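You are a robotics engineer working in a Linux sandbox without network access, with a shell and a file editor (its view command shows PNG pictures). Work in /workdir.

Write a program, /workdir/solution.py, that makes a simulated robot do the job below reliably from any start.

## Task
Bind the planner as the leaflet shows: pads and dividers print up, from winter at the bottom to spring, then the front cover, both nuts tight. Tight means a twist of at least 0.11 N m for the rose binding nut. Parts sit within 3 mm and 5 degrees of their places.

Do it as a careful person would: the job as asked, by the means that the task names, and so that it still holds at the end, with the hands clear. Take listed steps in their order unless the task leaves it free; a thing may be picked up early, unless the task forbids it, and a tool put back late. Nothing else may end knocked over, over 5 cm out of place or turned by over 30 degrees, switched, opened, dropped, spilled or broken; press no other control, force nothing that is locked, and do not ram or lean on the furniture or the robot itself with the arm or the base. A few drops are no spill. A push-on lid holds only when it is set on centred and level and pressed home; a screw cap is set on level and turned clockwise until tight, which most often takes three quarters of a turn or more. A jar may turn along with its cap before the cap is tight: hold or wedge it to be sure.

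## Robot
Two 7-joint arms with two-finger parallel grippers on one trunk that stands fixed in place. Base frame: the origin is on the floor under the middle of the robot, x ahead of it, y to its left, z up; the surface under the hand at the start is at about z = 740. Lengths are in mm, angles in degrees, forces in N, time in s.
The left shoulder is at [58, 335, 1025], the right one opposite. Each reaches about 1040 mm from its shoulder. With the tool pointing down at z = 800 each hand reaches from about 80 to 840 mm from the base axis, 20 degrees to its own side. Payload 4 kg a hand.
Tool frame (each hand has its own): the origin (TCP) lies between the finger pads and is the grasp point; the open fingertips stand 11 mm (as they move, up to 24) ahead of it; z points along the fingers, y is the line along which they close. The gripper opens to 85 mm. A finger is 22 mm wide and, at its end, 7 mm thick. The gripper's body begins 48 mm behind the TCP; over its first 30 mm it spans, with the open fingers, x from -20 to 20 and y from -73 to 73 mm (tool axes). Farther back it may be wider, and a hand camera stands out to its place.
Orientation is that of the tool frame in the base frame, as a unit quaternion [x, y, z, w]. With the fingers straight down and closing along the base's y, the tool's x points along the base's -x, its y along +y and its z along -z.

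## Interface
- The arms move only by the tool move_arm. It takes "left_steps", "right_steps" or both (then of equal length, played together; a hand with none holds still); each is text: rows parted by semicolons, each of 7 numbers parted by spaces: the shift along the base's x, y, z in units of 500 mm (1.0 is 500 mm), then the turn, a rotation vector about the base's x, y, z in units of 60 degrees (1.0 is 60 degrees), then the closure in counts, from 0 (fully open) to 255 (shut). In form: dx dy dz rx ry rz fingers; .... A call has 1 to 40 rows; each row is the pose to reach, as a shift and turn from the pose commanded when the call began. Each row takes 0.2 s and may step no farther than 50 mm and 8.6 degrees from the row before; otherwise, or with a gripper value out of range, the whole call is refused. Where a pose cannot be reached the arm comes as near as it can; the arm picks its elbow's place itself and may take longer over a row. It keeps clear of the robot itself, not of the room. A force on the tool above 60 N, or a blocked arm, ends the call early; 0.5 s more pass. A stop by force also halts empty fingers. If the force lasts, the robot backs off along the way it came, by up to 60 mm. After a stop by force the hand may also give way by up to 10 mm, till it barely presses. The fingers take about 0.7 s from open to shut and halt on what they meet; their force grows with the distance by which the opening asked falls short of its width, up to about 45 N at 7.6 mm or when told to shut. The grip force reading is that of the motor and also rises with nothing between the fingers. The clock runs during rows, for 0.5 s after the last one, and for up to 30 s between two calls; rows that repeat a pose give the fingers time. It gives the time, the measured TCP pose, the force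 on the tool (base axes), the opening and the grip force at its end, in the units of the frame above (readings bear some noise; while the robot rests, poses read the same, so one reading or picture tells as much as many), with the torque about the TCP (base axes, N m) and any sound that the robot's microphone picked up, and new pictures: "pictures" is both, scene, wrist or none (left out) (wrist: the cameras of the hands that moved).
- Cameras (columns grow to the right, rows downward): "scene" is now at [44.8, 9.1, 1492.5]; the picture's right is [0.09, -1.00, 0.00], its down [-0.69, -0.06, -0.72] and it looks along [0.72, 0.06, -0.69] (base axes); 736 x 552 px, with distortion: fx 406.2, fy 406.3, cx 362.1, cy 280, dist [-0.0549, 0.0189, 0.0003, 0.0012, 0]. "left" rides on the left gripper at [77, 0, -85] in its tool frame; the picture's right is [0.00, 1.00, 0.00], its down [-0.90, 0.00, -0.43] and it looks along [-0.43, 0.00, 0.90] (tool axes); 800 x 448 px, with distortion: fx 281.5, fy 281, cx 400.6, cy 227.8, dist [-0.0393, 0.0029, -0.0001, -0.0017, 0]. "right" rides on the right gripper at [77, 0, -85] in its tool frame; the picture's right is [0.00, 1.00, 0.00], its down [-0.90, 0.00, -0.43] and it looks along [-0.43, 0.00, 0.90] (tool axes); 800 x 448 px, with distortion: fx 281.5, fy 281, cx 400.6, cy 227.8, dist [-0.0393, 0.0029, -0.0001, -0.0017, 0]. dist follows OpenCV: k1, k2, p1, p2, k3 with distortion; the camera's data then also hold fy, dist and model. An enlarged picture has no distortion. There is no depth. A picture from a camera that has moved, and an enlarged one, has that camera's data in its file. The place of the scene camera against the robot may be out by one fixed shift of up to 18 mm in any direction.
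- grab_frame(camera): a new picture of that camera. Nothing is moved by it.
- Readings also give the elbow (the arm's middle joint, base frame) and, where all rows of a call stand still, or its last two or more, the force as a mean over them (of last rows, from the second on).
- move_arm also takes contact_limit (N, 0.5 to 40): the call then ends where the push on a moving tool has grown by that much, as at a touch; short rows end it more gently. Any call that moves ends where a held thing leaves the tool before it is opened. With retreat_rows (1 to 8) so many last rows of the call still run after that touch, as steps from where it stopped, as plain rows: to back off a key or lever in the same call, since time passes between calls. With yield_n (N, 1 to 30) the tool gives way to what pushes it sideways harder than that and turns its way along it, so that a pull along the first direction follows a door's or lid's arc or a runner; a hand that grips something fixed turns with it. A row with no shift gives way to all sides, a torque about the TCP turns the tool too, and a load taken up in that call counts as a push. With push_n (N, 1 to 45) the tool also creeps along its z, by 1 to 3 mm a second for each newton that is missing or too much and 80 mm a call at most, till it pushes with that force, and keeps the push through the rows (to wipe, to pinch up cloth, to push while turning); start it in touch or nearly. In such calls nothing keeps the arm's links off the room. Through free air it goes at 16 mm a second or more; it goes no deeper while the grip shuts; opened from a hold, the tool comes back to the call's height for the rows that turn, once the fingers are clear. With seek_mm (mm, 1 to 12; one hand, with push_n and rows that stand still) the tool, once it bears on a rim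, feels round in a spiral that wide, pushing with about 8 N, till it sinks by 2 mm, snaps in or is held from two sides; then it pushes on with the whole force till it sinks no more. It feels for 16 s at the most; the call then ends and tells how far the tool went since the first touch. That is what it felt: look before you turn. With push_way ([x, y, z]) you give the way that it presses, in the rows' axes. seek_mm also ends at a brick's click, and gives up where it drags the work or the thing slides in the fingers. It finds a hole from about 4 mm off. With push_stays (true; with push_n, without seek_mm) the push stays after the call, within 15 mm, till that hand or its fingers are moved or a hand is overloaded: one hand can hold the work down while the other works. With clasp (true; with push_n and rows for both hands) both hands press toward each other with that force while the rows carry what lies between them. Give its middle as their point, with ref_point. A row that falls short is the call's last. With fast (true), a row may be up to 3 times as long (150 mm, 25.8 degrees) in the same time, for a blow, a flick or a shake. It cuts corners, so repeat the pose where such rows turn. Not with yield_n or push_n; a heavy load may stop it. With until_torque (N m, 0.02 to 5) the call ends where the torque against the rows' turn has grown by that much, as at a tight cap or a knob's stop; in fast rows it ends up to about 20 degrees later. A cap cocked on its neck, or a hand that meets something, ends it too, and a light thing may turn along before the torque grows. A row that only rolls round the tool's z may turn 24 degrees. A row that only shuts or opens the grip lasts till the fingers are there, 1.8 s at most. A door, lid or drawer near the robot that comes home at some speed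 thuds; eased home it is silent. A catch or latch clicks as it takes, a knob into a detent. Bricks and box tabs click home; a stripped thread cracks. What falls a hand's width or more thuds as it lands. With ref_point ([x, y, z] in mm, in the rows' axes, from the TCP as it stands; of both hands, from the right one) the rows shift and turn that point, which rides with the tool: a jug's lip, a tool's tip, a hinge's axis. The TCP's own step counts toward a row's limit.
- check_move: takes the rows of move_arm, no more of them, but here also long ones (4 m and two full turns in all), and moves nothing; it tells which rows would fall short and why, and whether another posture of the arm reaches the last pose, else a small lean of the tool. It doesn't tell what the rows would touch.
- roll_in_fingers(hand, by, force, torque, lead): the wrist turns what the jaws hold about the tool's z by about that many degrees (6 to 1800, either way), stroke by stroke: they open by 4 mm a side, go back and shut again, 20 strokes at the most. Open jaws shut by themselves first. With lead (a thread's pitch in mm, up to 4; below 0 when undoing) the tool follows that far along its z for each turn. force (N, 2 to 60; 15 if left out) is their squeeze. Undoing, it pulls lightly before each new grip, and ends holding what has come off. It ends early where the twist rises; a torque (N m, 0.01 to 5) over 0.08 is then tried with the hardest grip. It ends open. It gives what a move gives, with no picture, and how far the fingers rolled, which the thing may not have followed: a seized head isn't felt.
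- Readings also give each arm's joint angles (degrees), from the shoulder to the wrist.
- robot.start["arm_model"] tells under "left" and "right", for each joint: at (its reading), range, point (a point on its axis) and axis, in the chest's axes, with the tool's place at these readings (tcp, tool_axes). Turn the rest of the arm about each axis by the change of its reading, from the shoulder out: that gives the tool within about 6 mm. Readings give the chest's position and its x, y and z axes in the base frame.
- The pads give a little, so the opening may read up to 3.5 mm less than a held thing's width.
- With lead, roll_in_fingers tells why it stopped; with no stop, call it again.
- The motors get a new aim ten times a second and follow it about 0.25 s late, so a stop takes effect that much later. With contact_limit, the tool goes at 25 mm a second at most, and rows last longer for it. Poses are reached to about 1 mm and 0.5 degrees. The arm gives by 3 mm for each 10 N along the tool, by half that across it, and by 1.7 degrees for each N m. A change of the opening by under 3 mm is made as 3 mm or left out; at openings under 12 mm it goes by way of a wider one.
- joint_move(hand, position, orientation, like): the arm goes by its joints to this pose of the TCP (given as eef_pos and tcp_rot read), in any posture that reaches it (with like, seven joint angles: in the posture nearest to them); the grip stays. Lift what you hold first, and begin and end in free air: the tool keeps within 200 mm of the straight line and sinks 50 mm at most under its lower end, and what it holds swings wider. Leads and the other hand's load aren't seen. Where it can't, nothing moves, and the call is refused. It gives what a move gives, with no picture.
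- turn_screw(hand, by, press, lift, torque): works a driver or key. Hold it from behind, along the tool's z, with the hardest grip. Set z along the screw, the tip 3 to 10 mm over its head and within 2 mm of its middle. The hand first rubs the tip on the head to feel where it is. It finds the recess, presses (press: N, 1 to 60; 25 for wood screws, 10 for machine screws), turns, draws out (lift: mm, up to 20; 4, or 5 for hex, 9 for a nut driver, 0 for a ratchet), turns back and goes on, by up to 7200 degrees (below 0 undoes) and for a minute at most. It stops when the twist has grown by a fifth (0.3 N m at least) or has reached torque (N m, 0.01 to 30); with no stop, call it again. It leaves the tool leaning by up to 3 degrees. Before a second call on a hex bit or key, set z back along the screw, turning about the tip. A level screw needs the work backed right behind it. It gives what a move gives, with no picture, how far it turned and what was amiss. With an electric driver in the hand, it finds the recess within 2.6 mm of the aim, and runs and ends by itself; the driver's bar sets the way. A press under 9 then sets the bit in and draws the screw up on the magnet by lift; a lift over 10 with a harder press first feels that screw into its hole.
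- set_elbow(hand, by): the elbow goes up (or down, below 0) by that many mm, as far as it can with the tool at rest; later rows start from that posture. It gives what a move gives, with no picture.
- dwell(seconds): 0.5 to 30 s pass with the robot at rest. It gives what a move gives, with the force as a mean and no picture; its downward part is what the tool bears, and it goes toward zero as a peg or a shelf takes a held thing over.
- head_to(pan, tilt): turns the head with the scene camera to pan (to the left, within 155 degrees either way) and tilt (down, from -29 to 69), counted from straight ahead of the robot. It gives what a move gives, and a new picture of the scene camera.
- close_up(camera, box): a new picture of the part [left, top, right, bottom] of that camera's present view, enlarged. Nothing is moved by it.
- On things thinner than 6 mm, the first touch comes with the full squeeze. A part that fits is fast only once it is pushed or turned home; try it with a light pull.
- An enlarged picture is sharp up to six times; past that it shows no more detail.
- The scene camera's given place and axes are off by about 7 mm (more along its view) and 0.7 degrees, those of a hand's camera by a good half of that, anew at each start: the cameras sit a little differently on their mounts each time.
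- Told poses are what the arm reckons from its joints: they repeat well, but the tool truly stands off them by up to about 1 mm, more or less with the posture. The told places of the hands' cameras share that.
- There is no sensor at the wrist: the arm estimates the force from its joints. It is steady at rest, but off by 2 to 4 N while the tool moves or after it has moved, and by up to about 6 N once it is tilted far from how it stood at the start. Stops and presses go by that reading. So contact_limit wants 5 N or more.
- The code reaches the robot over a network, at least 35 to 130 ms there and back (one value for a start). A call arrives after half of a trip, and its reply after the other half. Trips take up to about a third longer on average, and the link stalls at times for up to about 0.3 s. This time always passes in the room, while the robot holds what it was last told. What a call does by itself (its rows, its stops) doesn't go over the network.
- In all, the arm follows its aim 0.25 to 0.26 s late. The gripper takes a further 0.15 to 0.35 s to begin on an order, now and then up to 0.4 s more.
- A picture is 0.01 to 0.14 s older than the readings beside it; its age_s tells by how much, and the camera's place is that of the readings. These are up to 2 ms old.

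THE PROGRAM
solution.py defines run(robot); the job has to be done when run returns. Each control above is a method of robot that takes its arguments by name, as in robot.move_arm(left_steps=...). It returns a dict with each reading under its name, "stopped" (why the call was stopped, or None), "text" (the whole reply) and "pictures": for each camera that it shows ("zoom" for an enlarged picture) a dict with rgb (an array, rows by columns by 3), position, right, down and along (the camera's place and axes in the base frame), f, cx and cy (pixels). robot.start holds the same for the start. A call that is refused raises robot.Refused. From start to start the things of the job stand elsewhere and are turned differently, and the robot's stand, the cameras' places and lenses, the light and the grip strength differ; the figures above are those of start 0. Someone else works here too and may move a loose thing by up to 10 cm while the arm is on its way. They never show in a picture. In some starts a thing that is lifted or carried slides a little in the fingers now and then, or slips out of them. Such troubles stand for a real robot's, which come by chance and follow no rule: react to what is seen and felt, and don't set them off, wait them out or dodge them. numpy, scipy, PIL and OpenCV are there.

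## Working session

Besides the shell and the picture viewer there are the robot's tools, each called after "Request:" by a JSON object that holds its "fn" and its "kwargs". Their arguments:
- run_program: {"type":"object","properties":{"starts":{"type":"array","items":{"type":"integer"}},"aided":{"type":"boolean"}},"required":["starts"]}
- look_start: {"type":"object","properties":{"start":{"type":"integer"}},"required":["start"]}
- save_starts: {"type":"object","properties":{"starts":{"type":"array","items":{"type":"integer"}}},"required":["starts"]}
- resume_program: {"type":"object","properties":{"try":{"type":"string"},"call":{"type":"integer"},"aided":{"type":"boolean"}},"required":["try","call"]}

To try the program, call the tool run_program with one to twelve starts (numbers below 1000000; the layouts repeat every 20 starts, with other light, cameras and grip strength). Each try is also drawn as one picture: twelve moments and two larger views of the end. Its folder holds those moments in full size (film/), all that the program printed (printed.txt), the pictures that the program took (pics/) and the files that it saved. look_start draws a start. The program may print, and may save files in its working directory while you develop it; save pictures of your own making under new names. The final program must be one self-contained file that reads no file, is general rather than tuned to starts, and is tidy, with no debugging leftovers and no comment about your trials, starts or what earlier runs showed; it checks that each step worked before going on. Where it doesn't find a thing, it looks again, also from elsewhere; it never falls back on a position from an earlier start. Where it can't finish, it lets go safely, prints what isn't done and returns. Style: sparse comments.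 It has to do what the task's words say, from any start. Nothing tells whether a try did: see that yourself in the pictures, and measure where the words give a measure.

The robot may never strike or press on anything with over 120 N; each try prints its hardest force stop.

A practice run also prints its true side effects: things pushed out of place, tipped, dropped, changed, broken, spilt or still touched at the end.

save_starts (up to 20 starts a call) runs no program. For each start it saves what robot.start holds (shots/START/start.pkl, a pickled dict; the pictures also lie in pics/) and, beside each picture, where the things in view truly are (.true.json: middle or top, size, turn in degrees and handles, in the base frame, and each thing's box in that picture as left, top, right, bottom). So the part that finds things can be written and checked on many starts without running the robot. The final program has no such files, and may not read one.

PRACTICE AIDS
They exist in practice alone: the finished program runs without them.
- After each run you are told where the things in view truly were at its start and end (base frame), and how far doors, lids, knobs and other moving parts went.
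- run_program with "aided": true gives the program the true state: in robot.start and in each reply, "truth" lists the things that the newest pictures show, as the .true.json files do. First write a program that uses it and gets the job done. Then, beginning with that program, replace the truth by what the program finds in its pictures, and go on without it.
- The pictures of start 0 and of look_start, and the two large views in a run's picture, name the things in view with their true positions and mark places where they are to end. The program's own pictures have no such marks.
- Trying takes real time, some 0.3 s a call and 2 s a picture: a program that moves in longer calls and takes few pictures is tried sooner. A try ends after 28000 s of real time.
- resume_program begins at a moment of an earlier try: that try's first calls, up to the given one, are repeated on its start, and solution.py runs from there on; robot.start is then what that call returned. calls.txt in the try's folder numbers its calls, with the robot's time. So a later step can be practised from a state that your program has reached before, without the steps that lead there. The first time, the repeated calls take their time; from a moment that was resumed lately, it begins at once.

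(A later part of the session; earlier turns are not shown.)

```bash
cd /workdir; sed -n 520,1100p dev/sol.py
```

```text
def shows_bore(view, middle, a, b):
    """Whether the nut's face in the plane of a and b is the one with the threaded hole."""
    grid = plane(middle, a, b, 8, 8, 0.25)
    light, r = view.sample(view.rgb(), grid).sum(2), np.linalg.norm(grid - middle, axis=2)
    return np.percentile(light[r < 3.5], 25) < 0.65 * np.median(light[(r > 5) & (r < 8)])


def find_nut_on_edge(view, guess):
    """Middle and axis of a nut that stands on its rim near `guess`, or None."""
    step = 0.25
    grid = plane(guess, X, Y, 26, 26, step)
    rgb = view.sample(view.rgb(), grid)
    for warm in (view.sample(view.likeness("rose"), grid) > 0.3, rgb[..., 0] > 1.1 * rgb[..., 2]):
        warm = cv2.morphologyEx(warm.astype(np.uint8), cv2.MORPH_CLOSE, np.ones((7, 7)))
        for contour in cv2.findContours(warm, cv2.RETR_EXTERNAL, cv2.CHAIN_APPROX_NONE)[0]:
            (col, row), size, angle = cv2.minAreaRect(contour)
            if 10 < min(size) * step < 18 and 19 < max(size) * step < 27:
                return grid[0, 0] + step * (row * X + col * Y), heading(-angle + (90 if size[0] < size[1] else 0))
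    return None


# ---------------------------------------------------------------- arms

class Arm:
    """One arm with its hand and camera. Poses are (place, axes) of the tool in the base frame."""

    def __init__(self, robot, name):
        self.robot, self.name = robot, name
        self.side = 1 if name == "left" else -1
        self.shoulder = np.array([58, 335 * self.side, 1025.0])
        self.home = np.array([590, 280 * self.side, 1010.0])
        self.reply, self.opening = robot.start, 85.0
        self.commanded = self.at, self.axes
        self.eye = Eye()
        self.lens = View(robot.start["pictures"][name], self.eye)
        self.lens_at = self.axes.T @ (self.lens.told_at - self.at)
        self.lens_axes = self.axes.T @ self.lens.told_axes

    def read(self, key):
        return np.array(self.reply[self.name + "_" + key], float)

    @property
    def at(self):
        return self.read("eef_pos")

    @property
    def axes(self):
        return Rotation.from_quat(self.read("tcp_rot")).as_matrix()

    @property
    def width(self):
        return float(self.read("gripper_width"))

    @property
    def loaded(self):
        return self.opening == SHUT and self.width > 1

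    @property
    def parked(self):
        return np.linalg.norm(self.at - self.home) < 12

    def reaches(self, at, axes):
        return 330 < np.linalg.norm(at - WRIST * axes[:, 2] - self.shoulder) < REACH

    def sticks_out(self, at, axes):
        """Whether the elbow would stand outside the shoulder with the wrist straight."""
        return self.side * (at - (WRIST + FOREARM) * axes[:, 2] - self.shoulder)[1] > 0

    def drawn_in(self, at, axes, yaw):
        """The place, moved back against that bearing as far as the reach needs."""
        places = [at - pull * heading(yaw) for pull in range(0, 150, 10)]
        return next((p for p in places if np.linalg.norm(p - WRIST * axes[:, 2] - self.shoulder) < REACH), places[-1])

    def overreach(self, y):
        """How far that y lies in the room that the other hand needs for waiting."""
        return max(0, -self.side * y - 110)

    def facing(self, point):
        return bearing(point - self.shoulder)

    def hanging(self, at, yaw, least=0):
        """Tool axes pointing down with the camera toward `yaw`, tipped outward as far as the reach needs."""
        for lean in range(least, 45, 2):
            axes = turn(heading(self.facing(at) + 90), -lean) @ leaning(0, yaw)
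            if self.reaches(at, axes):
                break
        return axes

    def steps(self, rows, at, axes):
        text = []
        for place, turned, opening in rows:
            numbers = np.r_[(place - at) / 500, turn_between(axes, turned) / 60]
            text.append(" ".join("%.6f" % v for v in numbers) + " %d" % round(255 * (1 - opening / 85)))
        return {self.name + "_steps": ";".join(text)}

    def can_follow(self, poses):
        rows = self.path(poses, 150, 30)
        try:
            return "fall short" not in self.robot.check_move(**self.steps(rows, self.at, self.axes))["text"]
        except self.robot.Refused:
            return False

    def play(self, rows, braced=False, **options):
        """Runs rows of (place, axes, opening); gives the reason for a stop, or None.

        A hand that is braced on something fixed stands off its commanded pose, so its rows count from that.
        """
        at, axes = self.commanded if braced else (self.at, self.axes)
        for first in range(0, len(rows), 40):
            part = rows[first:first + 40]
            self.reply = self.robot.move_arm(**self.steps(part, at, axes), **options)
            at, axes, self.opening = part[-1]
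            if self.reply["stopped"]:
                at, axes = self.at, self.axes
                break
        self.commanded = at, axes
        return self.reply["stopped"]

    def path(self, poses, step, swing=8.3):
        at, axes, rows = self.at, self.axes, []
        for place, turned in poses:
            spin = turn_between(axes, turned)
            count = int(np.ceil(max(np.linalg.norm(place - at) / step, np.linalg.norm(spin) / swing, 1)))
            for share in np.arange(1, count + 1) / count:
                between = Rotation.from_rotvec(spin * share, degrees=True).as_matrix() @ axes
                rows.append((at + (place - at) * share, between, self.opening))
            at, axes = place, turned
        return rows

    def go(self, *poses, step=40, settle=0):
        """Moves through the poses in free air."""
        for route in (poses, poses[-1:]):
            rows = self.path(route, step)
            stopped = self.play(rows + rows[-1:] * settle)
            if stopped:
                break
            if np.linalg.norm(self.at - poses[-1][0]) < 5:
                return
        if stopped or np.linalg.norm(self.at - poses[-1][0]) > 12:
            raise Retry("the %s hand did not arrive (%s)" % (self.name, stopped or "out of reach"))

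    def steer(self, *poses):
        """Moves through the poses in short stages, and brings the elbow back whenever it swings outward."""
        for pose in poses:
            for at, axes, _ in self.path([pose], 75, 24):
                self.tuck_elbow()
                self.go((at, axes), step=27)

    def swing_to(self, at, axes):
        """Moves level to a pose that points down; a wide change of yaw is made with the tool hanging."""
        out = self.facing(at)
        start, end = (out + wrapped(twist(turned) - out) for turned in (self.axes, axes))
        if abs(end - start) < 45:
            return self.go((at, axes), step=30)
        stages = zip(np.linspace(self.at, at, 3), np.linspace(start, end, 3))
        self.steer(*((place, self.hanging(place, yaw)) for place, yaw in stages), (at, axes))

    def tuck_elbow(self):
        if self.side * (self.read("elbow") - self.shoulder)[1] > 15:
            self.raise_elbow()

    def shift(self, by, **options):
        self.go((self.at + by, self.axes), **options)

    def feel(self, at, axes, limit=8, step=5):
        """Moves slowly toward a pose; tells whether something stopped the hand."""
        return bool(self.play(self.path([(at, axes)], step), contact_limit=limit))

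    def grip(self, opening):
        self.play([(self.at, self.axes, opening)])

    def park(self):
        """Goes to the waiting place at its own side, with the elbow up."""
        axes = leaning(0)
        for attempt in range(2):
            try:
                self.reply = self.robot.joint_move(hand=self.name, position=self.home.tolist(), like=ELBOW_UP,
                                                   orientation=Rotation.from_matrix(axes).as_quat().tolist())
                break
            except self.robot.Refused:
                self.steer((self.home, axes))
        if not self.parked:
            raise Retry("the %s hand did not reach its waiting place" % self.name)

    def raise_elbow(self):
        with suppress(self.robot.Refused):
            self.reply = self.robot.set_elbow(hand=self.name, by=300)

    def aim(self, camera_at, axes):
        """Brings the camera to that place, with the fingers out of its way."""
        self.opening = 85.0
        self.go((camera_at - axes @ CAMERA, axes), settle=2)

    def look(self):
        return View(self.robot.grab_frame(camera=self.name)["pictures"][self.name], self.eye)

    def zoom(self, point, half_width):
        lens = self.lens
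        lens.told_at, lens.told_axes = self.at + self.axes @ self.lens_at, self.axes @ self.lens_axes
        half = half_width * lens.focal[0] / ((point - lens.at) @ lens.axes[:, 2]) * lens.size / lens.size[0]
        half = np.minimum(half, lens.size / 2)
        middle = np.clip(lens.project(point), half, lens.size - half)
        box = np.r_[np.maximum(middle - half, 0), np.minimum(middle + half, lens.size)]
        return View(self.robot.close_up(camera=self.name, box=box.tolist())["pictures"]["zoom"], self.eye)


def hand_points(opening):
    """Points on the outside of the hand and wrist, in tool axes."""
    inner = opening / 2
    layers = [(FINGERTIP, 11, inner, inner + 7), (14, 11, inner, inner + 13), (0, 11, inner, inner + 13),
              (-14, 14, inner, inner + 18), (-30, 20, 0, min(inner + 34, 70)), (-48, 20, 0, 68), (-78, 38, 0, 68)]
    layers += [(z, 45, 0, 45) for z in range(-110, -311, -40)]
    points = [(x, sign * y, z) for z, half, low, high in layers for x in np.linspace(-half, half, 5)
              for y in np.linspace(low, high, 4) for sign in (-1, 1)]
    points += [(x, y, z) for x, z in ((-60, -75), (-60, -100), (60, -72), (92, -75)) for y in (-30, 0, 30)]
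    return np.array(points)


def tabs_of(sheet):
    """The middle of the tab's outer edge in the sheet's own frame, if it has a tab."""
    return [np.array([55 - 36.7 * k, -sheet.depth / 2 - TAB, 0]) for k in range(4) if DIVIDERS[k] == sheet]


def sheet_box(sheet, middle, axes):
    return Box(middle, axes, np.array([sheet.length, sheet.depth, sheet.thick]) / 2)


def face_grip(sheet, way, side):
    """The grip on the middle of an edge that points along `way`, in the sheet's own frame."""
    return -way * (np.array([sheet.length, sheet.depth, 0]) / 2 + 3), frame(way, side * Z)


def holding(sheet_pose, tool_pose):
    """A sheet's hold: the middle of its holes and its axes in the tool frame."""
    (middle, axes), (at, tool) = sheet_pose, tool_pose
    return tool.T @ (middle + POST_AHEAD * axes[:, 1] - at), tool.T @ axes


def lies_flat(middle, axes):
    return middle[2] < TABLE + 3 and axes[2, 2] > 0.9999


def ready_to_thread(arm, sheet, hold):
    usual = holding((np.zeros(3), np.eye(3)), face_grip(sheet, Y, arm.side))
    return np.linalg.norm(hold[0] - usual[0]) < 9 and np.linalg.norm(turn_between(hold[1], usual[1])) < 5


def nut_grip(foot, lean, yaw, back=2.5):
    """Pose that takes a nut by its rim: the fingers' near corners just clear its floor, `back` behind its axis."""
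    axes = leaning(lean, yaw)
    corner = foot - back * heading(yaw) + (1.5 + max(0, -2 * FINGER_HALF * axes[2, 0])) * Z
    return corner + FINGER_HALF * axes[:, 0] - FINGERTIP * axes[:, 2], axes


class Rack:
    """A rack of standing sheets, served by the arm on its side."""

    def __init__(self, arm, sheets, centre, yaw):
        self.arm, self.centre, self.yaw = arm, centre, yaw
        self.slots = sheets
        self.half_length = SLOT_PITCH * len(sheets) / 2 + 8

    def place_of(self, sheet):
        return np.r_[self.centre[:2], SLOT_FLOOR + sheet.depth] + self.slots[sheet] * heading(self.yaw + 90)

    def sheet_axes(self):
        """The sheets stand holes down, with their print toward the jig."""
        return frame(-self.arm.side * heading(self.yaw + 90), -Z)

    def boxes(self):
        along, across, foot = heading(self.yaw), heading(self.yaw + 90), np.r_[self.centre[:2], 0]
        rails = [block(foot + s * 56 * along, self.yaw, 12, self.half_length, TABLE + 35) for s in (-1, 1)]
        ends = [block(foot + s * (self.half_length - 8) * across, self.yaw, 68, 10, TABLE + 64) for s in (-1, 1)]
        return rails + ends

    def base(self):
        return block(self.centre, self.yaw, 68, self.half_length, SLOT_FLOOR)

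    def as_racked(self, axes):
        """A sheet's axes, flipped to be nearest to those it had in the rack."""
        return frame(*(axes[:, k] * np.copysign(1, axes[:, k] @ self.sheet_axes()[:, k]) for k in (2, 1)))

    def boxes_of(self, sheet):
        top = self.place_of(sheet)
        tabs = [top - sheet.depth / 2 * Z + self.sheet_axes() @ tab for tab in tabs_of(sheet)]
        return [block(top, self.yaw, sheet.length / 2, 4, top[2])] + [block(t, self.yaw, 17, 4, t[2]) for t in tabs]


Nut = namedtuple("Nut", "foot bore")
NutGrip = namedtuple("NutGrip", "room lean yaw back")
# The closing fingers turn the sheet by `swing` about `pivot`.
Grip = namedtuple("Grip", "arm at tool opening pivot swing")


# ---------------------------------------------------------------- the job

class Job:
    def __init__(self, robot):
        self.robot = robot
        self.arms = [Arm(robot, "left"), Arm(robot, "right")]
        self.jig, self.jig_yaw, self.edge = None, 0.0, None
        self.racks, self.tips, self.loose_nuts = [], {}, []
        self.lifted, self.bound, self.capped, self.tight = {}, [], {}, []
        self.tab_pressed, self.strays, self.missed = False, {}, []
        self.rng = np.random.default_rng(0)

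    @property
    def stack_top(self):
        return JIG_TOP + sum(sheet.thick for sheet in self.bound)

    @property
    def to_do(self):
        nuts = [arm.name + " nut" for arm in self.arms if arm not in self.tight]
        return [sheet.name for sheet in ORDER if sheet not in self.bound] + nuts

    def work(self):
        self.persist(self.survey)
        for count in range(3 * len(ORDER)):
            self.persist(self.bind, ORDER[len(self.bound)])
            if self.bound == ORDER:
                break
        else:
            raise Stuck("the sheets do not stay on the posts")
        # The second nut squeezes the stack and so eases the first, which is therefore tightened once more.
        self.persist(self.fit_nut, self.arms[0], tries=12)
        for arm in self.arms[::-1]:
            self.persist(self.fit_nut, arm, tries=12)
            self.tight.append(arm)

    def persist(self, step, *args, tries=6):
        troubles = []
        while len(troubles) < tries and sum("blocked" in trouble for trouble in troubles) < 3:
            try:
                return step(*args)
            except (Retry, self.robot.Refused) as trouble:
                troubles.append(str(trouble))
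                print("Trying again:", trouble)
                self.clear_hands()
        raise Stuck(troubles[-1])

    def other(self, arm):
        return self.arms[arm is self.arms[0]]

    def post(self, side):
        return self.jig + turn(Z, self.jig_yaw) @ (POST_AHEAD, side * POST_GAP / 2, POST_TOP - JIG_TOP)

    def front(self, height):
        """The place above the middle of the free table between its edge and the jig."""
        return np.r_[self.jig[0] - 157, self.jig[1], height]

    def jig_boxes(self):
        layers = (12, 114, TABLE + 10), (70, 93, JIG_TOP), (58, 80, self.stack_top)
        return [block(self.jig, self.jig_yaw, *layer) for layer in layers]

    def tab_box(self):
        return block(self.jig - 58 * heading(self.jig_yaw), self.jig_yaw, 9, 75, self.stack_top)

    def on_stack(self, middle):
        return np.all(np.abs((middle - self.jig) @ turn(Z, self.jig_yaw))[:2] < (58, 75))

    def obstacles(self):
        """The jig, its posts, the racks and the sheets that still stand in them."""
        boxes = self.jig_boxes()
        boxes += [block(self.post(side), 0, 11, 11, max(POST_TOP, self.stack_top + NUT_HEIGHT)) for side in (-1, 1)]
        for rack in self.racks:
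            boxes += sum((rack.boxes_of(sheet) for sheet in rack.slots if sheet not in self.lifted), rack.boxes())
        return boxes

    def clear_hands(self):
        """Sets down what the hands hold and parks them, the higher one first."""
        for arm in sorted(self.arms, key=lambda a: -a.at[2]):
            for step in (Arm.tuck_elbow, self.let_go, self.withdraw,
                         Arm.raise_elbow, self.let_go, self.withdraw, Arm.park):
                try:
                    step(arm)
                except (Retry, self.robot.Refused) as trouble:
                    print("While clearing the hands:", trouble)
                if arm.parked and not arm.loaded:
                    break
            else:
                raise Stuck("the %s hand does not come clear" % arm.name)

    def let_go(self, arm):
        if not arm.loaded:
            if arm.axes[2, 2] > -0.5:
                arm.shift(-40 * arm.axes[:, 2], step=10)
            return
        if arm.width < 8:
            spot = self.front(995)
            across = arm.facing(spot) + (90 if twist(arm.axes) > arm.facing(spot) else -90)
            arm.steer((np.r_[arm.at[:2], 995], arm.axes), (spot, arm.hanging(spot, across, 20)))
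        arm.feel(np.r_[arm.at[:2], TABLE + 20], arm.axes, limit=6)
        arm.grip(arm.width + 9)
        arm.shift(-45 * arm.axes[:, 2], step=10)

    def withdraw(self, arm):
        if arm.at[2] < 955:
            out = arm.facing(arm.at)
            x, y, _ = arm.at - 50 * heading(out) * (arm.at[0] > 680)
            above = arm.drawn_in(np.array([x, y + arm.side * arm.overreach(y), 960]), arm.axes, out)
            arm.go((arm.at + 25 * Z, arm.axes), (above, arm.axes))
        arm.park()

    def make_way(self, arm):
        if not self.other(arm).parked:
            self.withdraw(self.other(arm))

    # ------------------------------------------------------------ finding things

    def overview(self, arm, y, x=610):
        arm.aim(np.array([x, y, 1120.0]), leaning(28))
        return arm.look()

    def watch_posts(self, arm):
        arm.aim(np.r_[min(self.post(0)[0] - 5, 810), self.jig[1], 1045], leaning(28))

    def survey(self):
        """Finds the jig, calibrates the hand cameras on it, and reads the racks."""
        for arm in self.arms:
            arm.park()
        views = {arm: [self.overview(arm, 150 * arm.side)] for arm in self.arms}
        for arm in self.arms:
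            arm.eye.mount = np.zeros(6)
            arm.eye.balance(views[arm][0])
        found = find_jig(sum(views.values(), []))
        for arm in self.arms:
            found = found or find_jig([self.overview(arm, 300 * arm.side, 660)])
        if not found:
            raise Retry("the jig was not found")
        self.jig, self.jig_yaw = found
        for arm in self.arms:
            views[arm] += [self.overview(arm, self.jig[1] + arm.side * out, 630) for out in (260, 380)]
        outlines, close = [views[arm][0] for arm in self.arms], {}
        for arm in self.arms:
            for swing in (-45, 45):
                yaw = arm.facing(self.jig) + swing * arm.side
                arm.aim(self.jig - 104 * heading(yaw) + 245 * Z, leaning(35, yaw))
                outlines.append(arm.zoom(self.jig, 160))
            self.watch_posts(arm)
            outlines.append(arm.zoom(self.jig, 130))
            close[arm] = arm.zoom(self.post(0), 65)
            self.withdraw(arm)
        self.jig, self.jig_yaw, misfit = calibrate(outlines, [arm.eye for arm in self.arms], *found)
        if misfit > 0.8:
            raise Retry("the views of the jig disagree")
        for arm in self.arms:
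            tips = [find_tip(close[arm], self.post(side)) for side in (-1, 1)]
            if any(tip is None for tip in tips) or abs(np.linalg.norm(tips[1] - tips[0]) - POST_GAP) > 2:
                raise Retry("the posts were not found")
            self.tips[arm] = close[arm].rescaled(np.array(tips), POST_GAP / np.linalg.norm(tips[1] - tips[0]))
        self.edge = find_table_edge(sum(views.values(), []), self.jig)
        self.racks = self.read_racks(views, self.arms) or self.read_racks(views, self.arms[::-1])
        if not self.racks:
            raise Retry("the racks were not found")

    def read_racks(self, views, arms):
        racks = []
        for arm, sheets in zip(arms, (DIVIDERS + [FRONT_COVER], PADS)):
            offsets = (np.arange(len(sheets)) - (len(sheets) - 1) / 2) * SLOT_PITCH
            near = np.array([700, self.jig[1] + 280 * arm.side])
            _, centre, yaw, each = find_slots(views[arm], dict.fromkeys(offsets, sheets), near,
                                              np.arange(-51, 52, 3), 160)
            scores = np.array([[each[offset, sheet] for offset in offsets] for sheet in sheets])
            rows, cols = linear_sum_assignment(-scores)
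            if scores[rows, cols].mean() < 0.18 or scores[rows, cols].min() < 0.04:
                return None
            racks.append(Rack(arm, dict(zip(sheets, offsets[cols])), centre, yaw))
        return racks

    def refind_rack(self, rack):
        """Looks for a rack that is not where it was, by the sheets still in it."""
        arm = rack.arm
        self.withdraw(arm)
        views = [self.overview(arm, rack.centre[1] + arm.side * out, 630) for out in (-120, 0, 70)]
        slots = {offset: [sheet] for sheet, offset in rack.slots.items() if sheet not in self.bound}
        score, centre, yaw, _ = find_slots(views, slots, rack.centre, rack.yaw + np.arange(-36, 37, 3), 130)
        if score > 0.15:
            rack.centre, rack.yaw = centre, yaw

    # ------------------------------------------------------------ sheets

    def rack_of(self, sheet):
        return next(rack for rack in self.racks if sheet in rack.slots)

    def bind(self, sheet):
        rack = self.rack_of(sheet)
        if sheet in self.bound:
            return
        if sheet not in self.lifted or self.in_slot(rack, sheet):
            self.place_sheet(sheet, rack.arm, self.pick_sheet(rack, sheet))
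        else:
            self.recover_sheet(sheet)

    def place_sheet(self, sheet, arm, hold):
        self.carry_sheet(sheet, arm, hold)
        self.thread_sheet(sheet, arm, hold)
        self.bound.append(sheet)
        self.withdraw(self.other(arm))
        self.withdraw(arm)

    def in_slot(self, rack, sheet):
        arm, top = rack.arm, rack.place_of(sheet)
        arm.aim(np.r_[(top - 50 * heading(rack.yaw))[:2], 1100], leaning(28, rack.yaw))
        score, seen, _ = find_edge(arm.zoom(top, 190), sheet, top, rack.yaw)
        if score > 0.7 * self.lifted[sheet] and abs((seen - top) @ heading(rack.yaw + 90)) < 6:
            return True
        self.withdraw(arm)
        return False

    def edge_grip(self, arm, top, yaw):
        for lean in range(25):
            axes = leaning(lean, yaw)
            if arm.reaches(top + 50 * Z - 3 * axes[:, 2], axes):
                break
        return top - 3 * axes[:, 2], axes

    def pick_sheet(self, rack, sheet):
        """Lifts the sheet from its slot; gives its holes' middle and its axes in the tool frame."""
        arm = rack.arm
        top, yaw = rack.place_of(sheet), rack.yaw
        for attempt in range(6):
            at, axes = self.edge_grip(arm, top, yaw)
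            arm.opening = 85.0
            arm.go((at + 48 * Z, axes), settle=2)
            score, seen, seen_yaw = find_edge(arm.look(), sheet, top, yaw)
            if score < 0.35:
                self.refind_rack(rack)
                top, yaw = rack.place_of(sheet), rack.yaw
                continue
            steady = np.all(np.abs((seen - top) @ turn(Z, yaw))[:2] < (15, 4)) and abs(seen_yaw - yaw) < 3
            top, yaw = seen, seen_yaw
            if steady:
                break
        else:
            self.lifted[sheet] = 0.7
            raise Retry("the %s was not found in its rack" % sheet.name)
        rack.yaw = yaw
        rack.centre = top - rack.slots[sheet] * heading(yaw + 90)
        at, axes = self.edge_grip(arm, top, yaw)
        arm.opening = AJAR
        arm.go((at + 48 * Z, axes), settle=3)
        if arm.feel(at, axes):
            raise Retry("the fingers met something above the %s" % sheet.name)
        score, seen, _ = find_edge(arm.look(), sheet, top, yaw)
        if score < 0.2 or abs((seen - top) @ heading(yaw + 90)) > 3:
            raise Retry("the %s is not between the fingers" % sheet.name)
        self.lifted[sheet] = score
        self.pinch(arm, sheet)
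        hold = holding((top - sheet.depth / 2 * Z, rack.sheet_axes()), (arm.at, arm.axes))
        above = arm.drawn_in(arm.at + 138 * Z, arm.axes, yaw)
        arm.shift(36 * Z, step=12)
        self.check_hold(arm, sheet.thick, sheet.name)
        arm.go((above, arm.axes), step=30)
        self.check_hold(arm, sheet.thick, sheet.name)
        return hold

    def pinch(self, arm, sheet):
        arm.grip(SHUT)
        if not self.holds(arm, sheet.thick):
            arm.grip(AJAR)
            raise Retry("the fingers did not close on the %s" % sheet.name)

    @staticmethod
    def holds(arm, size):
        return max(0.8, size - 3.5) < arm.width < size + 2

    def check_hold(self, arm, size, name):
        if arm.width < max(0.8, size - 3.5):
            raise Retry("the %s slipped from the fingers" % name)

    def tilt(self, sheet):
        """Axes of a sheet on its way down the posts: the near edge is high, to make room for a finger."""
        return turn(Z, self.jig_yaw) @ turn(Y, 9 if sheet.thick > 3 else 11) @ frame(Z, X)

    def sheet_pose(self, sheet, hold, holes):
        axes = self.tilt(sheet) @ hold[1].T
        return holes - axes @ hold[0], axes

    def carry_sheet(self, sheet, arm, hold):
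        """Takes the sheet low over the free table, swings it level in the arm's own plane and up to the posts."""
        low = self.front(922)
```

```bash
cd /workdir; sed -n 1100,1480p dev/sol.py
```

```text
        low = self.front(922)
        out, high = arm.facing(low), np.r_[low[:2], max(arm.at[2], low[2])]
        start, across = twist(arm.axes), out + 90 * arm.side
        stations = (high, start, 0), (low, start, 6), (low, (start + across) / 2, 12), (low, across, 14)
        arm.go(*((at, arm.hanging(at, yaw, lean)) for at, yaw, lean in stations), step=30)
        self.check_hold(arm, sheet.thick, sheet.name)
        poses = []
        for pitch, reach in ((27, 640), (54, 670), (80, 700)):
            at = low + max(0, reach - np.linalg.norm(level(low - arm.shoulder))) * heading(out)
            poses.append((at, turn(heading(out + 90), -pitch) @ leaning(0, across)))
        final = self.sheet_pose(sheet, hold, self.post(0) + 16 * Z)
        arm.go(*poses, (final[0] + 55 * Z, final[1]), final)
        self.check_hold(arm, sheet.thick, sheet.name)

    def thread_sheet(self, sheet, arm, hold):
        """Lines the holes up with the posts under the other hand's camera, lowers the sheet and lets go."""
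        watcher = self.other(arm)
        self.watch_posts(watcher)
        tips = self.tips[watcher]
        a, b = self.tilt(sheet)[:, 1], -self.tilt(sheet)[:, 0]
        face = sheet.thick / 2 * Z
        low = np.r_[tips.mean(0)[:2], max(self.stack_top + (6 if sheet.thick > 3 else 3.5), TABLE + 56)] + face
        for attempt in range(4):
            hold = self.line_up(arm, watcher, sheet, hold)
            arm.feel(*self.sheet_pose(sheet, hold, low), step=3)
            self.check_hold(arm, sheet.thick, sheet.name)
            rise = sheet_rise(watcher.zoom(self.post(0) - 20 * X, 105), sheet, low + face, a, b)
            if -6 < rise < POST_TOP - 1 - (low + face)[2] and arm.at[2] < self.sheet_pose(sheet, hold, low)[0][2] + 4:
                break
            arm.go(self.sheet_pose(sheet, hold, np.r_[low[:2], POST_TOP + 10]), step=8, settle=1)
        else:
            raise Retry("the %s does not go onto the posts" % sheet.name)
        arm.grip(sheet.thick + 9)
        arm.shift(-45 * a, step=8)
        if not self.lies_on_stack(sheet, watcher):
            raise Retry("the %s does not lie on the stack" % sheet.name)

    def lies_on_stack(self, sheet, watcher):
        top = np.r_[self.tips[watcher].mean(0)[:2], self.stack_top + sheet.thick]
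        flat = heading(self.jig_yaw), heading(self.jig_yaw + 90)
        view = watcher.zoom(self.post(0) - 20 * X, 105)
        return -5 < sheet_rise(view, sheet, top, *flat) < POST_TOP - 1 - top[2] and shows_print(view, top, *flat)

    def line_up(self, arm, watcher, sheet, hold):
        """Centres the holes just above the tips; gives the hold as measured."""
        tips = self.tips[watcher]
        goal = np.r_[tips.mean(0)[:2], POST_TOP + 4 + sheet.thick / 2]
        for attempt in range(6):
            self.check_hold(arm, sheet.thick, sheet.name)
            axes = arm.axes @ hold[1]
            a, b, face = axes[:, 1], -axes[:, 0], sheet.thick / 2 * axes[:, 2]
            view = watcher.zoom(self.post(0) - 20 * X, 105)
            holes = find_holes(view, arm.at + arm.axes @ hold[0] + face, a, b)
            if holes is None:
                arm.shift(np.array([-6, 4 * (-1) ** attempt, 0]), settle=1)
                continue
            middle = holes.mean(0)
            if not shows_print(view, middle, a, b):
                raise Retry("the %s shows no print" % sheet.name)
            skew = bearing(holes[1] - holes[0]) - bearing(tips[1] - tips[0])
            axes = turn(axes[:, 2], skew - bearing(b) + self.jig_yaw + 90) @ axes
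            hold = arm.axes.T @ (middle - face - arm.at), arm.axes.T @ axes
            centred = np.linalg.norm(level(holes - tips), axis=1).max() < 0.7 + 0.15 * attempt
            if centred and middle[2] < goal[2] + face[2] + 4:
                return hold
            arm.go(self.sheet_pose(sheet, hold, goal), step=10, settle=1)
        if holes is None:
            raise Retry("the holes of the %s were not found" % sheet.name)
        return hold

    # ------------------------------------------------------------ a sheet that has slipped from the fingers

    def recover_sheet(self, sheet):
        """Slides the sheet until it can be gripped, passes it from hand to hand as needed, and places it."""
        last, stalls = np.zeros(3), 0
        for attempt in range(10):
            middle, axes = self.locate_sheet(sheet)
            last, stalls = middle, (stalls + 1) * (np.linalg.norm(middle - last) < 6)
            if self.has_dropped_home(sheet, middle, axes):
                return self.bound.append(sheet)
            near_tabs = clearance(plane(middle, *axes.T[:2], 75, 52, 6), [self.tab_box()]) < 6
            if self.tab_pressed and not near_tabs:
                # A load on a tab can lever the top sheet off the posts, so that one is seen to first.
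                self.tab_pressed, self.strays[sheet] = False, sheet_box(sheet, middle, axes)
                return self.bound.pop()
            grip = self.plan_face_grip(sheet, middle, axes, 3 if axes[2, 2] > 0.6 and stalls < 3 else -4)
            if grip is None:
                self.tab_pressed |= near_tabs and len(self.bound) > 1
                self.drag_sheet(sheet, middle, axes, stalls)
                continue
            arm, hold = grip.arm, self.lift_sheet(sheet, middle, self.read_sheet(sheet, middle, axes), grip)
            self.tab_pressed = False
            while not ready_to_thread(arm, sheet, hold):
                arm, hold = self.hand_over(sheet, arm, hold)
            return self.place_sheet(sheet, arm, hold)
        raise Retry("the %s could not be taken up" % sheet.name)

    def has_dropped_home(self, sheet, middle, axes):
        seat = np.r_[self.jig[:2], self.stack_top + sheet.thick / 2]
        if np.linalg.norm(middle - seat) > 4.5 or axes[2, 2] < 0.998:
            return False
        watcher = self.arms[int(self.jig[1] < 0)]
        self.watch_posts(watcher)
        home = self.lies_on_stack(sheet, watcher)
        self.withdraw(watcher)
        return home

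    def locate_sheet(self, sheet):
        """Looks over the table; gives the sheet's middle and its axes, with z up and x along its long edges."""
        twins = [box for rack in self.racks for other in rack.slots for box in rack.boxes_of(other)
                 if other.colour == sheet.colour and other not in self.lifted]
        self.strays.pop(sheet, None)
        twins += self.strays.values()
        low, high = np.r_[self.edge - 30, self.jig[1] - 480, TABLE - 2], self.jig + (110, 480, 110)
        views = []
        for spots in (((45, 0), (165, 150), (65, 320)), ((130, -60), (110, 230), (150, 380))):
            for arm in self.arms:
                views += [self.overview(arm, self.jig[1] + arm.side * out, self.edge + x) for x, out in spots]
                self.withdraw(arm)
            score, middle, axes = find_stray(views, sheet, low, high, twins, self.jig_boxes(), 2)
            if score > 0.35:
                break
        else:
            rack = self.rack_of(sheet)
            low, high = np.r_[rack.centre[:2] - (160, 200), low[2]], np.r_[rack.centre[:2] + (90, 200), high[2]]
            near = [view for view in views if abs(view.at[1] - rack.centre[1]) < 220]
            in_rack = find_stray(near, sheet, low, high, twins + self.jig_boxes(), self.jig_boxes(), 0.5)
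            if in_rack[0] > score or self.on_stack(middle):
                score, middle, axes = in_rack
            if score < 0.12:
                raise Stuck("the %s is not on the table" % sheet.name)
        self.loose_nuts = [foot for score, foot in find_nuts(views, TABLE) if self.edge < foot[0] < self.jig[0]][:2]
        axes = frame(axes[:, 2] * np.sign(axes[2, 2]), axes[:, 1])
        if (middle + outline(sheet)[0] @ axes.T)[:, 2].max() < TABLE + sheet.thick + 6:
            return np.r_[middle[:2], TABLE + sheet.thick / 2], turn(Z, bearing(axes[:, 0]))
        return middle - sheet.thick / 2 * axes[2, 2] * axes[:, 2], axes

    def read_sheet(self, sheet, middle, axes):
        """The same axes, turned so that y points to the holes and z out of the printed face.

        With its holes out of sight the sheet is taken to stand as it did in its rack; lining it up checks that.
        """
        for aside in (0, 70, -70, -400):
            spot = middle + 300 * level(axes[:, 2]) + aside * Y * (-1 if axes[1, 2] < 0 else 1)
            arm = self.arms[int(spot[1] < self.jig[1])]
            self.overview(arm, np.clip(spot[1], self.jig[1] - 380, self.jig[1] + 380), np.clip(spot[0], 540, 700))
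            view = arm.zoom(middle, 190)
            self.withdraw(arm)
            up = axes[:, 2] * np.sign((view.at - middle) @ axes[:, 2])
            for a in (axes[:, 1], -axes[:, 1]):
                expected = middle + POST_AHEAD * a + sheet.thick / 2 * up
                holes, sight = find_holes(view, expected, a, np.cross(up, a)), unit(view.at - expected)
                if holes is not None and np.linalg.norm(np.cross(holes.mean(0) - expected, sight)) < 8:
                    return frame(up if shows_print(view, expected, a, np.cross(up, a)) else -up, a)
        return self.rack_of(sheet).as_racked(axes)

    def face_grips(self, sheet, middle, axes):
        """Grips on the sheet's faces, each with a mark for how far it is from a plain one.

        A dipped hand reaches under the sheet with its lower finger, which lifts the edge as it closes.
        """
        half = np.array([sheet.length, sheet.depth, 0]) / 2
        stances = [(skew, 0, opening) for skew in (0, -22, 22, -45, 45) for opening in (LOOSE, 18)]
        stances += [(0, dip, 16) for dip in (7, 11, 15) if axes[2, 2] > 0.9]
        edges, depths = list(zip(*outline(sheet, count=5))), (0, 7)
        if axes[2, 2] < 0.6:
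            racked = axes.T @ self.rack_of(sheet).as_racked(axes)
            edges, depths = edges + [(racked @ tab, -racked[:, 1]) for tab in tabs_of(sheet)], (0, 7, 11)
        for (edge, normal), (skew, dip, opening), side, shallow in product(edges, stances, (-1, 1), depths):
            way = turn(Z, skew) @ -normal
            point = edge + (3 + shallow * (1 - dip / 30) - abs(skew) / 9) * normal
            if (np.abs(point + 14 * way) - half) @ np.abs(np.cross(Z, normal)) > -7:
                continue
            span = 2 * abs(normal @ half)
            pivot, swing = middle + axes @ (edge - span * normal), turn(axes @ np.cross(Z, way), dip)
            at, tool = pivot + swing @ (middle + axes @ point - pivot), swing @ axes @ frame(way, side * Z)
            opening += 2 * (span + TAB * (sheet in DIVIDERS)) * np.sin(np.radians(dip))
            for arm in self.arms if opening < 84 and tool[2, 2] < 0.3 else ():
                odd = np.linalg.norm(np.cross(point, way)) / 12 + shallow / 2 + dip / 10 + (side != arm.side)
                yield Grip(arm, at, tool, opening, pivot, swing), odd

    def plan_face_grip(self, sheet, middle, axes, least_room):
        """The best grip on the sheet's faces that has room and is in reach, or None."""
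        table = Box(np.r_[self.edge + 500, 0, TABLE - 100], np.eye(3), np.array([500, 2000, 100]))
        boxes, options = self.obstacles() + [self.tab_box(), table, sheet_box(sheet, middle, axes)], []
        for grip, odd in self.face_grips(sheet, middle, axes):
            arm, at, tool = grip[:3]
            wrist = at - WRIST * tool[:, 2]
            across = abs(wrapped(bearing(tool[:, 2]) - arm.facing(at))) * np.linalg.norm(tool[:2, 2])
            roll, outward = abs(wrapped(twist(tool) - arm.facing(at))), arm.side * arm.facing(wrist)
            if across > 60 or roll > 140 or outward > 14 or abs(wrist[1] - self.jig[1]) > 430:
                continue
            approach = at + np.array([0 * Z, -20 * tool[:, 2], -45 * tool[:, 2], 50 * Z - 45 * tool[:, 2]])
            closing = np.array([hand_points(grip.opening * share) for share in (1, 0.7, 0.4, 0.1)]) @ tool.T
            room = min(clearance(approach[:, None] + closing[0], boxes), clearance(at + closing, boxes[:-1]))
            if room > least_room and arm.reaches(at, tool):
                cramped = max(0, 340 - np.linalg.norm(level(wrist))) + 4 * max(0, outward + 5)
                odd += 6 * sum(np.linalg.norm(at - tried) < 20 for tried in self.missed)
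                options.append((min(room, 9) - odd - cramped / 12 - across / 30 - roll / 90, grip))
        for _, grip in sorted(options, key=lambda option: -option[0])[:40]:
            if grip.arm.can_follow(self.way_to_grip(sheet, middle, axes, grip) + [(grip.at, grip.tool)]):
                return grip
        return None

    def way_from_grip(self, sheet, middle, axes, grip):
        """Poses that lift the gripped sheet clear and let it hang over the free table."""
        arm, at, tool = grip[:3]
        held, centre = tool.T @ (middle - at), self.front(950)
        out, ahead, turned = arm.facing(centre), centre, tool
        if tool[2, 2] > -0.7:
            turned = turn(Z, out - bearing(tool[:, 2])) @ tool
            ahead = centre + max(0, 720 - np.linalg.norm(level(centre - arm.shoulder))) * heading(out)
        load = np.r_[hand_points(10) @ tool.T, middle - at + outline(sheet)[0] @ axes.T]
        for rise in range(90, 230, 20):
            up, ahead_at = at + rise * Z, ahead - turned @ held
            ahead_at[2] = max(ahead_at[2], up[2] - 20)
            if clearance(np.linspace(up, ahead_at, 12)[:, None] + load, self.obstacles()) > 15:
                break
        down = arm.hanging(centre + 70 * Z, twist(turned), 10)
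        return [(up, tool), (ahead_at, turned), (centre - down @ held, down)]

    def way_to_grip(self, sheet, middle, axes, grip):
        (up, tool), ahead, hung = self.way_from_grip(sheet, middle, axes, grip)
        return [hung, ahead, (up - 45 * level(tool[:, 2]), tool), (grip.at - 45 * tool[:, 2], tool)]

    def lift_sheet(self, sheet, middle, axes, grip):
        arm = grip.arm
        arm.opening = grip.opening
        self.missed.append(grip.at)
        arm.steer(*self.way_to_grip(sheet, middle, axes, grip))
        if arm.feel(grip.at, grip.tool) and np.linalg.norm(arm.at - grip.at) > 6:
            raise Retry("the fingers met something beside the %s" % sheet.name)
        arm.play([(grip.at, grip.tool, opening) for opening in np.arange(grip.opening, 12, -7)])
        self.pinch(arm, sheet)
        self.missed = []
        hold = holding((grip.pivot + grip.swing @ (middle - grip.pivot), grip.swing @ axes), (arm.at, arm.axes))
        up, ahead, hung = self.way_from_grip(sheet, middle, axes, grip)
        arm.steer(up, ahead)
        arm.raise_elbow()
        arm.steer(hung)
        self.check_hold(arm, sheet.thick, sheet.name)
        return hold

    def hand_over(self, sheet, giver, hold):
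        """Passes the sheet to the other hand, which takes the edge opposite the holes if that is free."""
        taker = self.other(giver)
        given = POST_AHEAD * Y - hold[1].T @ hold[0], hold[1].T
        for way in (Y, X, -X, -Y):
            taken = face_grip(sheet, way, taker.side)
            angle = wrapped(bearing(way) - bearing(given[1][:, 2]))
            hands = [at + hand_points(AJAR) @ axes.T for at, axes in (given, taken)]
            if abs(angle) > 60 and cdist(*hands).min() > 20:
                break
        pointing = turn(X, -giver.side * abs(angle) / 2) @ -Z
        axes = frame(giver.side * np.sign(angle) * X, pointing) @ frame(Z, unit(level(given[1][:, 2]))).T
        middle = self.front(np.interp(abs(angle), (90, 180), (900, 980)))
        (at, tool), (to, other_tool) = ((middle + axes @ at, axes @ tool) for at, tool in (given, taken))
        between = giver.hanging(middle + 70 * Z, (twist(giver.axes) + twist(tool)) / 2)
        giver.steer((middle + 20 * Z + between @ given[1].T @ given[0], between), (at, tool))
        self.check_hold(giver, sheet.thick, sheet.name)
        taker.opening = AJAR
        taker.steer(*((to - back * other_tool[:, 2], other_tool) for back in (90, 35)))
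        if taker.feel(to, other_tool) and np.linalg.norm(taker.at - to) > 3:
            raise Retry("the hands did not meet on the %s" % sheet.name)
        self.pinch(taker, sheet)
        giver.grip(AJAR)
        giver.steer((at - 90 * tool[:, 2], tool))
        self.withdraw(giver)
        return taker, holding((np.zeros(3), np.eye(3)), taken)

    def drag_risk(self, rim, normals, shift):
        """How hard a sheet with that rim would run into things, or sweep a nut off the table."""
        boxes, swept = self.obstacles(), rim + np.linspace(0, 1, 17)[:, None, None] * shift
        risk = 3 * max(0, min(0, clearance(rim, boxes)) - clearance(swept, boxes) - 2)
        for foot in self.loose_nuts:
            near = np.linalg.norm(level(swept - foot), axis=2) < NUT_RADIUS + 4
            hits = np.any(near & (swept[..., 2] < foot[2] + NUT_HEIGHT) & (normals @ shift > 0), 1)
            if hits.any():
                pushed = (1 - np.argmax(hits) / 16) * shift
                lost = foot[0] + pushed[0] < min(foot[0], self.edge + 35)
                risk += np.linalg.norm(pushed) / 6 + 100 * lost + 2 * max(0, 25 - clearance(foot + pushed + Z, boxes))
        return risk

    def plan_drag(self, sheet, middle, axes, stalls):
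        """The shift that makes the sheet overhang the stack or the table, or takes it off what it leans on."""
        if self.on_stack(middle) and stalls < 4:
            return level(self.jig - (45 + 2 * stalls) * heading(self.jig_yaw) - middle)
        goal, flat = self.edge + 16, lies_flat(middle, axes)
        rim, normals = (part @ axes.T for part in outline(sheet))
        lying = np.c_[rim[:, :2], np.full(len(rim), TABLE + 2)]
        nearest = goal if flat else min(middle[0] + 1, self.edge + 65)
        best, plan = np.inf, None
        for way in map(heading, range(0, 360, 15)):
            chance = 8 * min(stalls, 3) * self.rng.random()
            for length in ((goal - middle[0]) / min(way[0], -0.01), 45, 70, 95, 120):
                end = middle + length * way
                if not 4 + 20 * (stalls > 0) < length < 200 or end[0] < nearest - 2:
                    continue
                cost = self.drag_risk(middle + rim, normals, length * way) + chance
                cost += length / 40 + abs(end[1] - self.jig[1]) / 30 + (end[0] - goal) / 20 + 5 * (end[0] > goal + 1)
                cost += self.drag_risk(level(end) + lying, normals, (goal - end[0]) * X) / (3 if flat else 10)
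                cost += max(0, 4 - clearance(level(end) + lying, self.obstacles()))
                if not flat:
                    cost -= min(length, 90) * (0.5 + 0.5 * way @ unit(level(axes[:, 2]) + 1e-6)) / 3
                if cost < best:
                    best, plan = cost, length * way
        if best > 90:
            raise Stuck("there is no way to slide the %s clear" % sheet.name)
        return plan

    def drag_spot(self, sheet, middle, axes, shift, stalls):
        """Where to press for the drag: over what bears the sheet, so that it neither tips nor wedges."""
        if lies_flat(middle, axes):
            return middle + 12 * X
        face = plane(middle, axes[:, 0], axes[:, 1], sheet.length / 2 - 12, sheet.depth / 2 - 10, 3).reshape(-1, 3)
        if stalls % 3 == 2:
            return self.rng.choice(face[face[:, 0] > min(middle[0], self.edge + 20)])
        if self.on_stack(middle):
            aim = middle + np.clip(self.post(0)[0] - 22 - middle[0], 0, 18) * X
            return face[np.argmin(np.linalg.norm(level(face - aim), axis=1))]
        borne = face[distances(face - sheet.thick / 2 * Z, self.obstacles()) < 5]
        if not len(borne):
            downhill = unit(np.cross(axes[:, 2], np.cross(axes[:, 2], Z)) + 1e-9)
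            return middle + downhill * (25 * (middle[0] > self.edge + 50) if axes[2, 2] > 0.96 else -25)
        along = (borne - middle) @ unit(shift) if axes[2, 2] > 0.98 else 3 * borne[:, 2]
        return borne[np.argmin(along + np.linalg.norm(np.cross(borne - middle, unit(shift)), axis=1) / 3)]

    def drag_sheet(self, sheet, middle, axes, stalls):
        """Slides the sheet under the shut fingertips; after drags that stalled, it tries other ways and spots."""
        shift = self.plan_drag(sheet, middle, axes, stalls)
        spot = self.drag_spot(sheet, middle, axes, shift, stalls) + sheet.thick / 2 * Z
        hand, options = hand_points(0), []
        boxes = self.obstacles() + [sheet_box(sheet, middle, axes)]
        for arm, swing in product(self.arms, range(-90, 91, 30)):
            farthest = max(spot, spot + shift, key=lambda place: np.linalg.norm(place - arm.shoulder))
            tool = arm.hanging(farthest + 70 * Z, arm.facing(spot) + swing)
            at = spot - FINGERTIP * tool[:, 2]
            room = min(clearance(at + hand[hand[:, 2] < -20] @ tool.T, boxes),
                       clearance(np.linspace(at, at + shift, 8)[:, None] + hand[hand[:, 2] < 0] @ tool.T, boxes[:-1]))
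            strain = np.linalg.norm(at - arm.shoulder) / 100 + max(map(arm.overreach, (at[1], at[1] + shift[1])))
            options.append((min(room, 20) - abs(swing) / 30 - strain, arm, at, tool))
        _, arm, at, tool = max(options, key=lambda option: option[0])
        arm.opening = SHUT
        arm.go((np.r_[at[:2], max(at[2] + 60, 930)], tool), (at + 25 * Z, tool), settle=2)
        arm.feel(at - 8 * Z, tool, limit=6)
        rows = arm.path([(arm.at, tool)] * 3 + [(arm.at + shift, tool)], 4 if lies_flat(middle, axes) else 2)
        arm.play(rows, push_n=10, push_way=[0, 0, -1])
        arm.shift(40 * Z, step=15)
        self.withdraw(arm)

    # ------------------------------------------------------------ nuts

    def room(self, points, foot):
        """Least distance of the points from whatever stands round a nut at `foot`."""
        nuts = [block(nut, 0, 11, 11, nut[2] + 20) for nut in self.loose_nuts if np.linalg.norm(nut - foot) > 15]
        boxes = self.obstacles() + nuts + [rack.base() for rack in self.racks]
        return clearance(points, [box for box in boxes if TABLE + box.half[2] > foot[2] + 2])

    def plan_grip(self, arm, foot, leans, yaws=None):
        """The roomiest grip on a nut at `foot`, or None."""
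        points, facing = hand_points(LOOSE), arm.facing(foot)
        swings = range(-90, 91, 10) if yaws is None else wrapped(np.array(yaws) - facing)
        best, plan = -np.inf, None
        for lean, swing in product(leans, swings):
            if abs(swing) > (40 if lean > 20 else 91 if abs(lean) > 10 else 155):
                continue
            for back in (0,) if lean > 47 else (2.5,) if lean > 20 else (2.5, 7, 11, 16, 19.5):
                at, axes = nut_grip(foot, lean, facing + swing, back)
                in_reach = arm.reaches(at, axes) and arm.reaches(self.aloft(at), axes)
                if in_reach and not (arm.side * swing * lean < 0 and arm.sticks_out(at, axes)):
                    room = self.room(at + points @ axes.T, foot)
                    merit = min(room, 9) - abs(swing) / 30 - abs(back - 11) / 10
                    if merit > best:
                        best, plan = merit, NutGrip(room, lean, facing + swing, back)
        return plan

    def aloft(self, at):
        return np.r_[at[:2], self.stack_top + 48]

    def free_spot(self, arm, lean):
        """A clear place on the table where the arm can let go of a nut at that lean, and the yaw for it."""
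```

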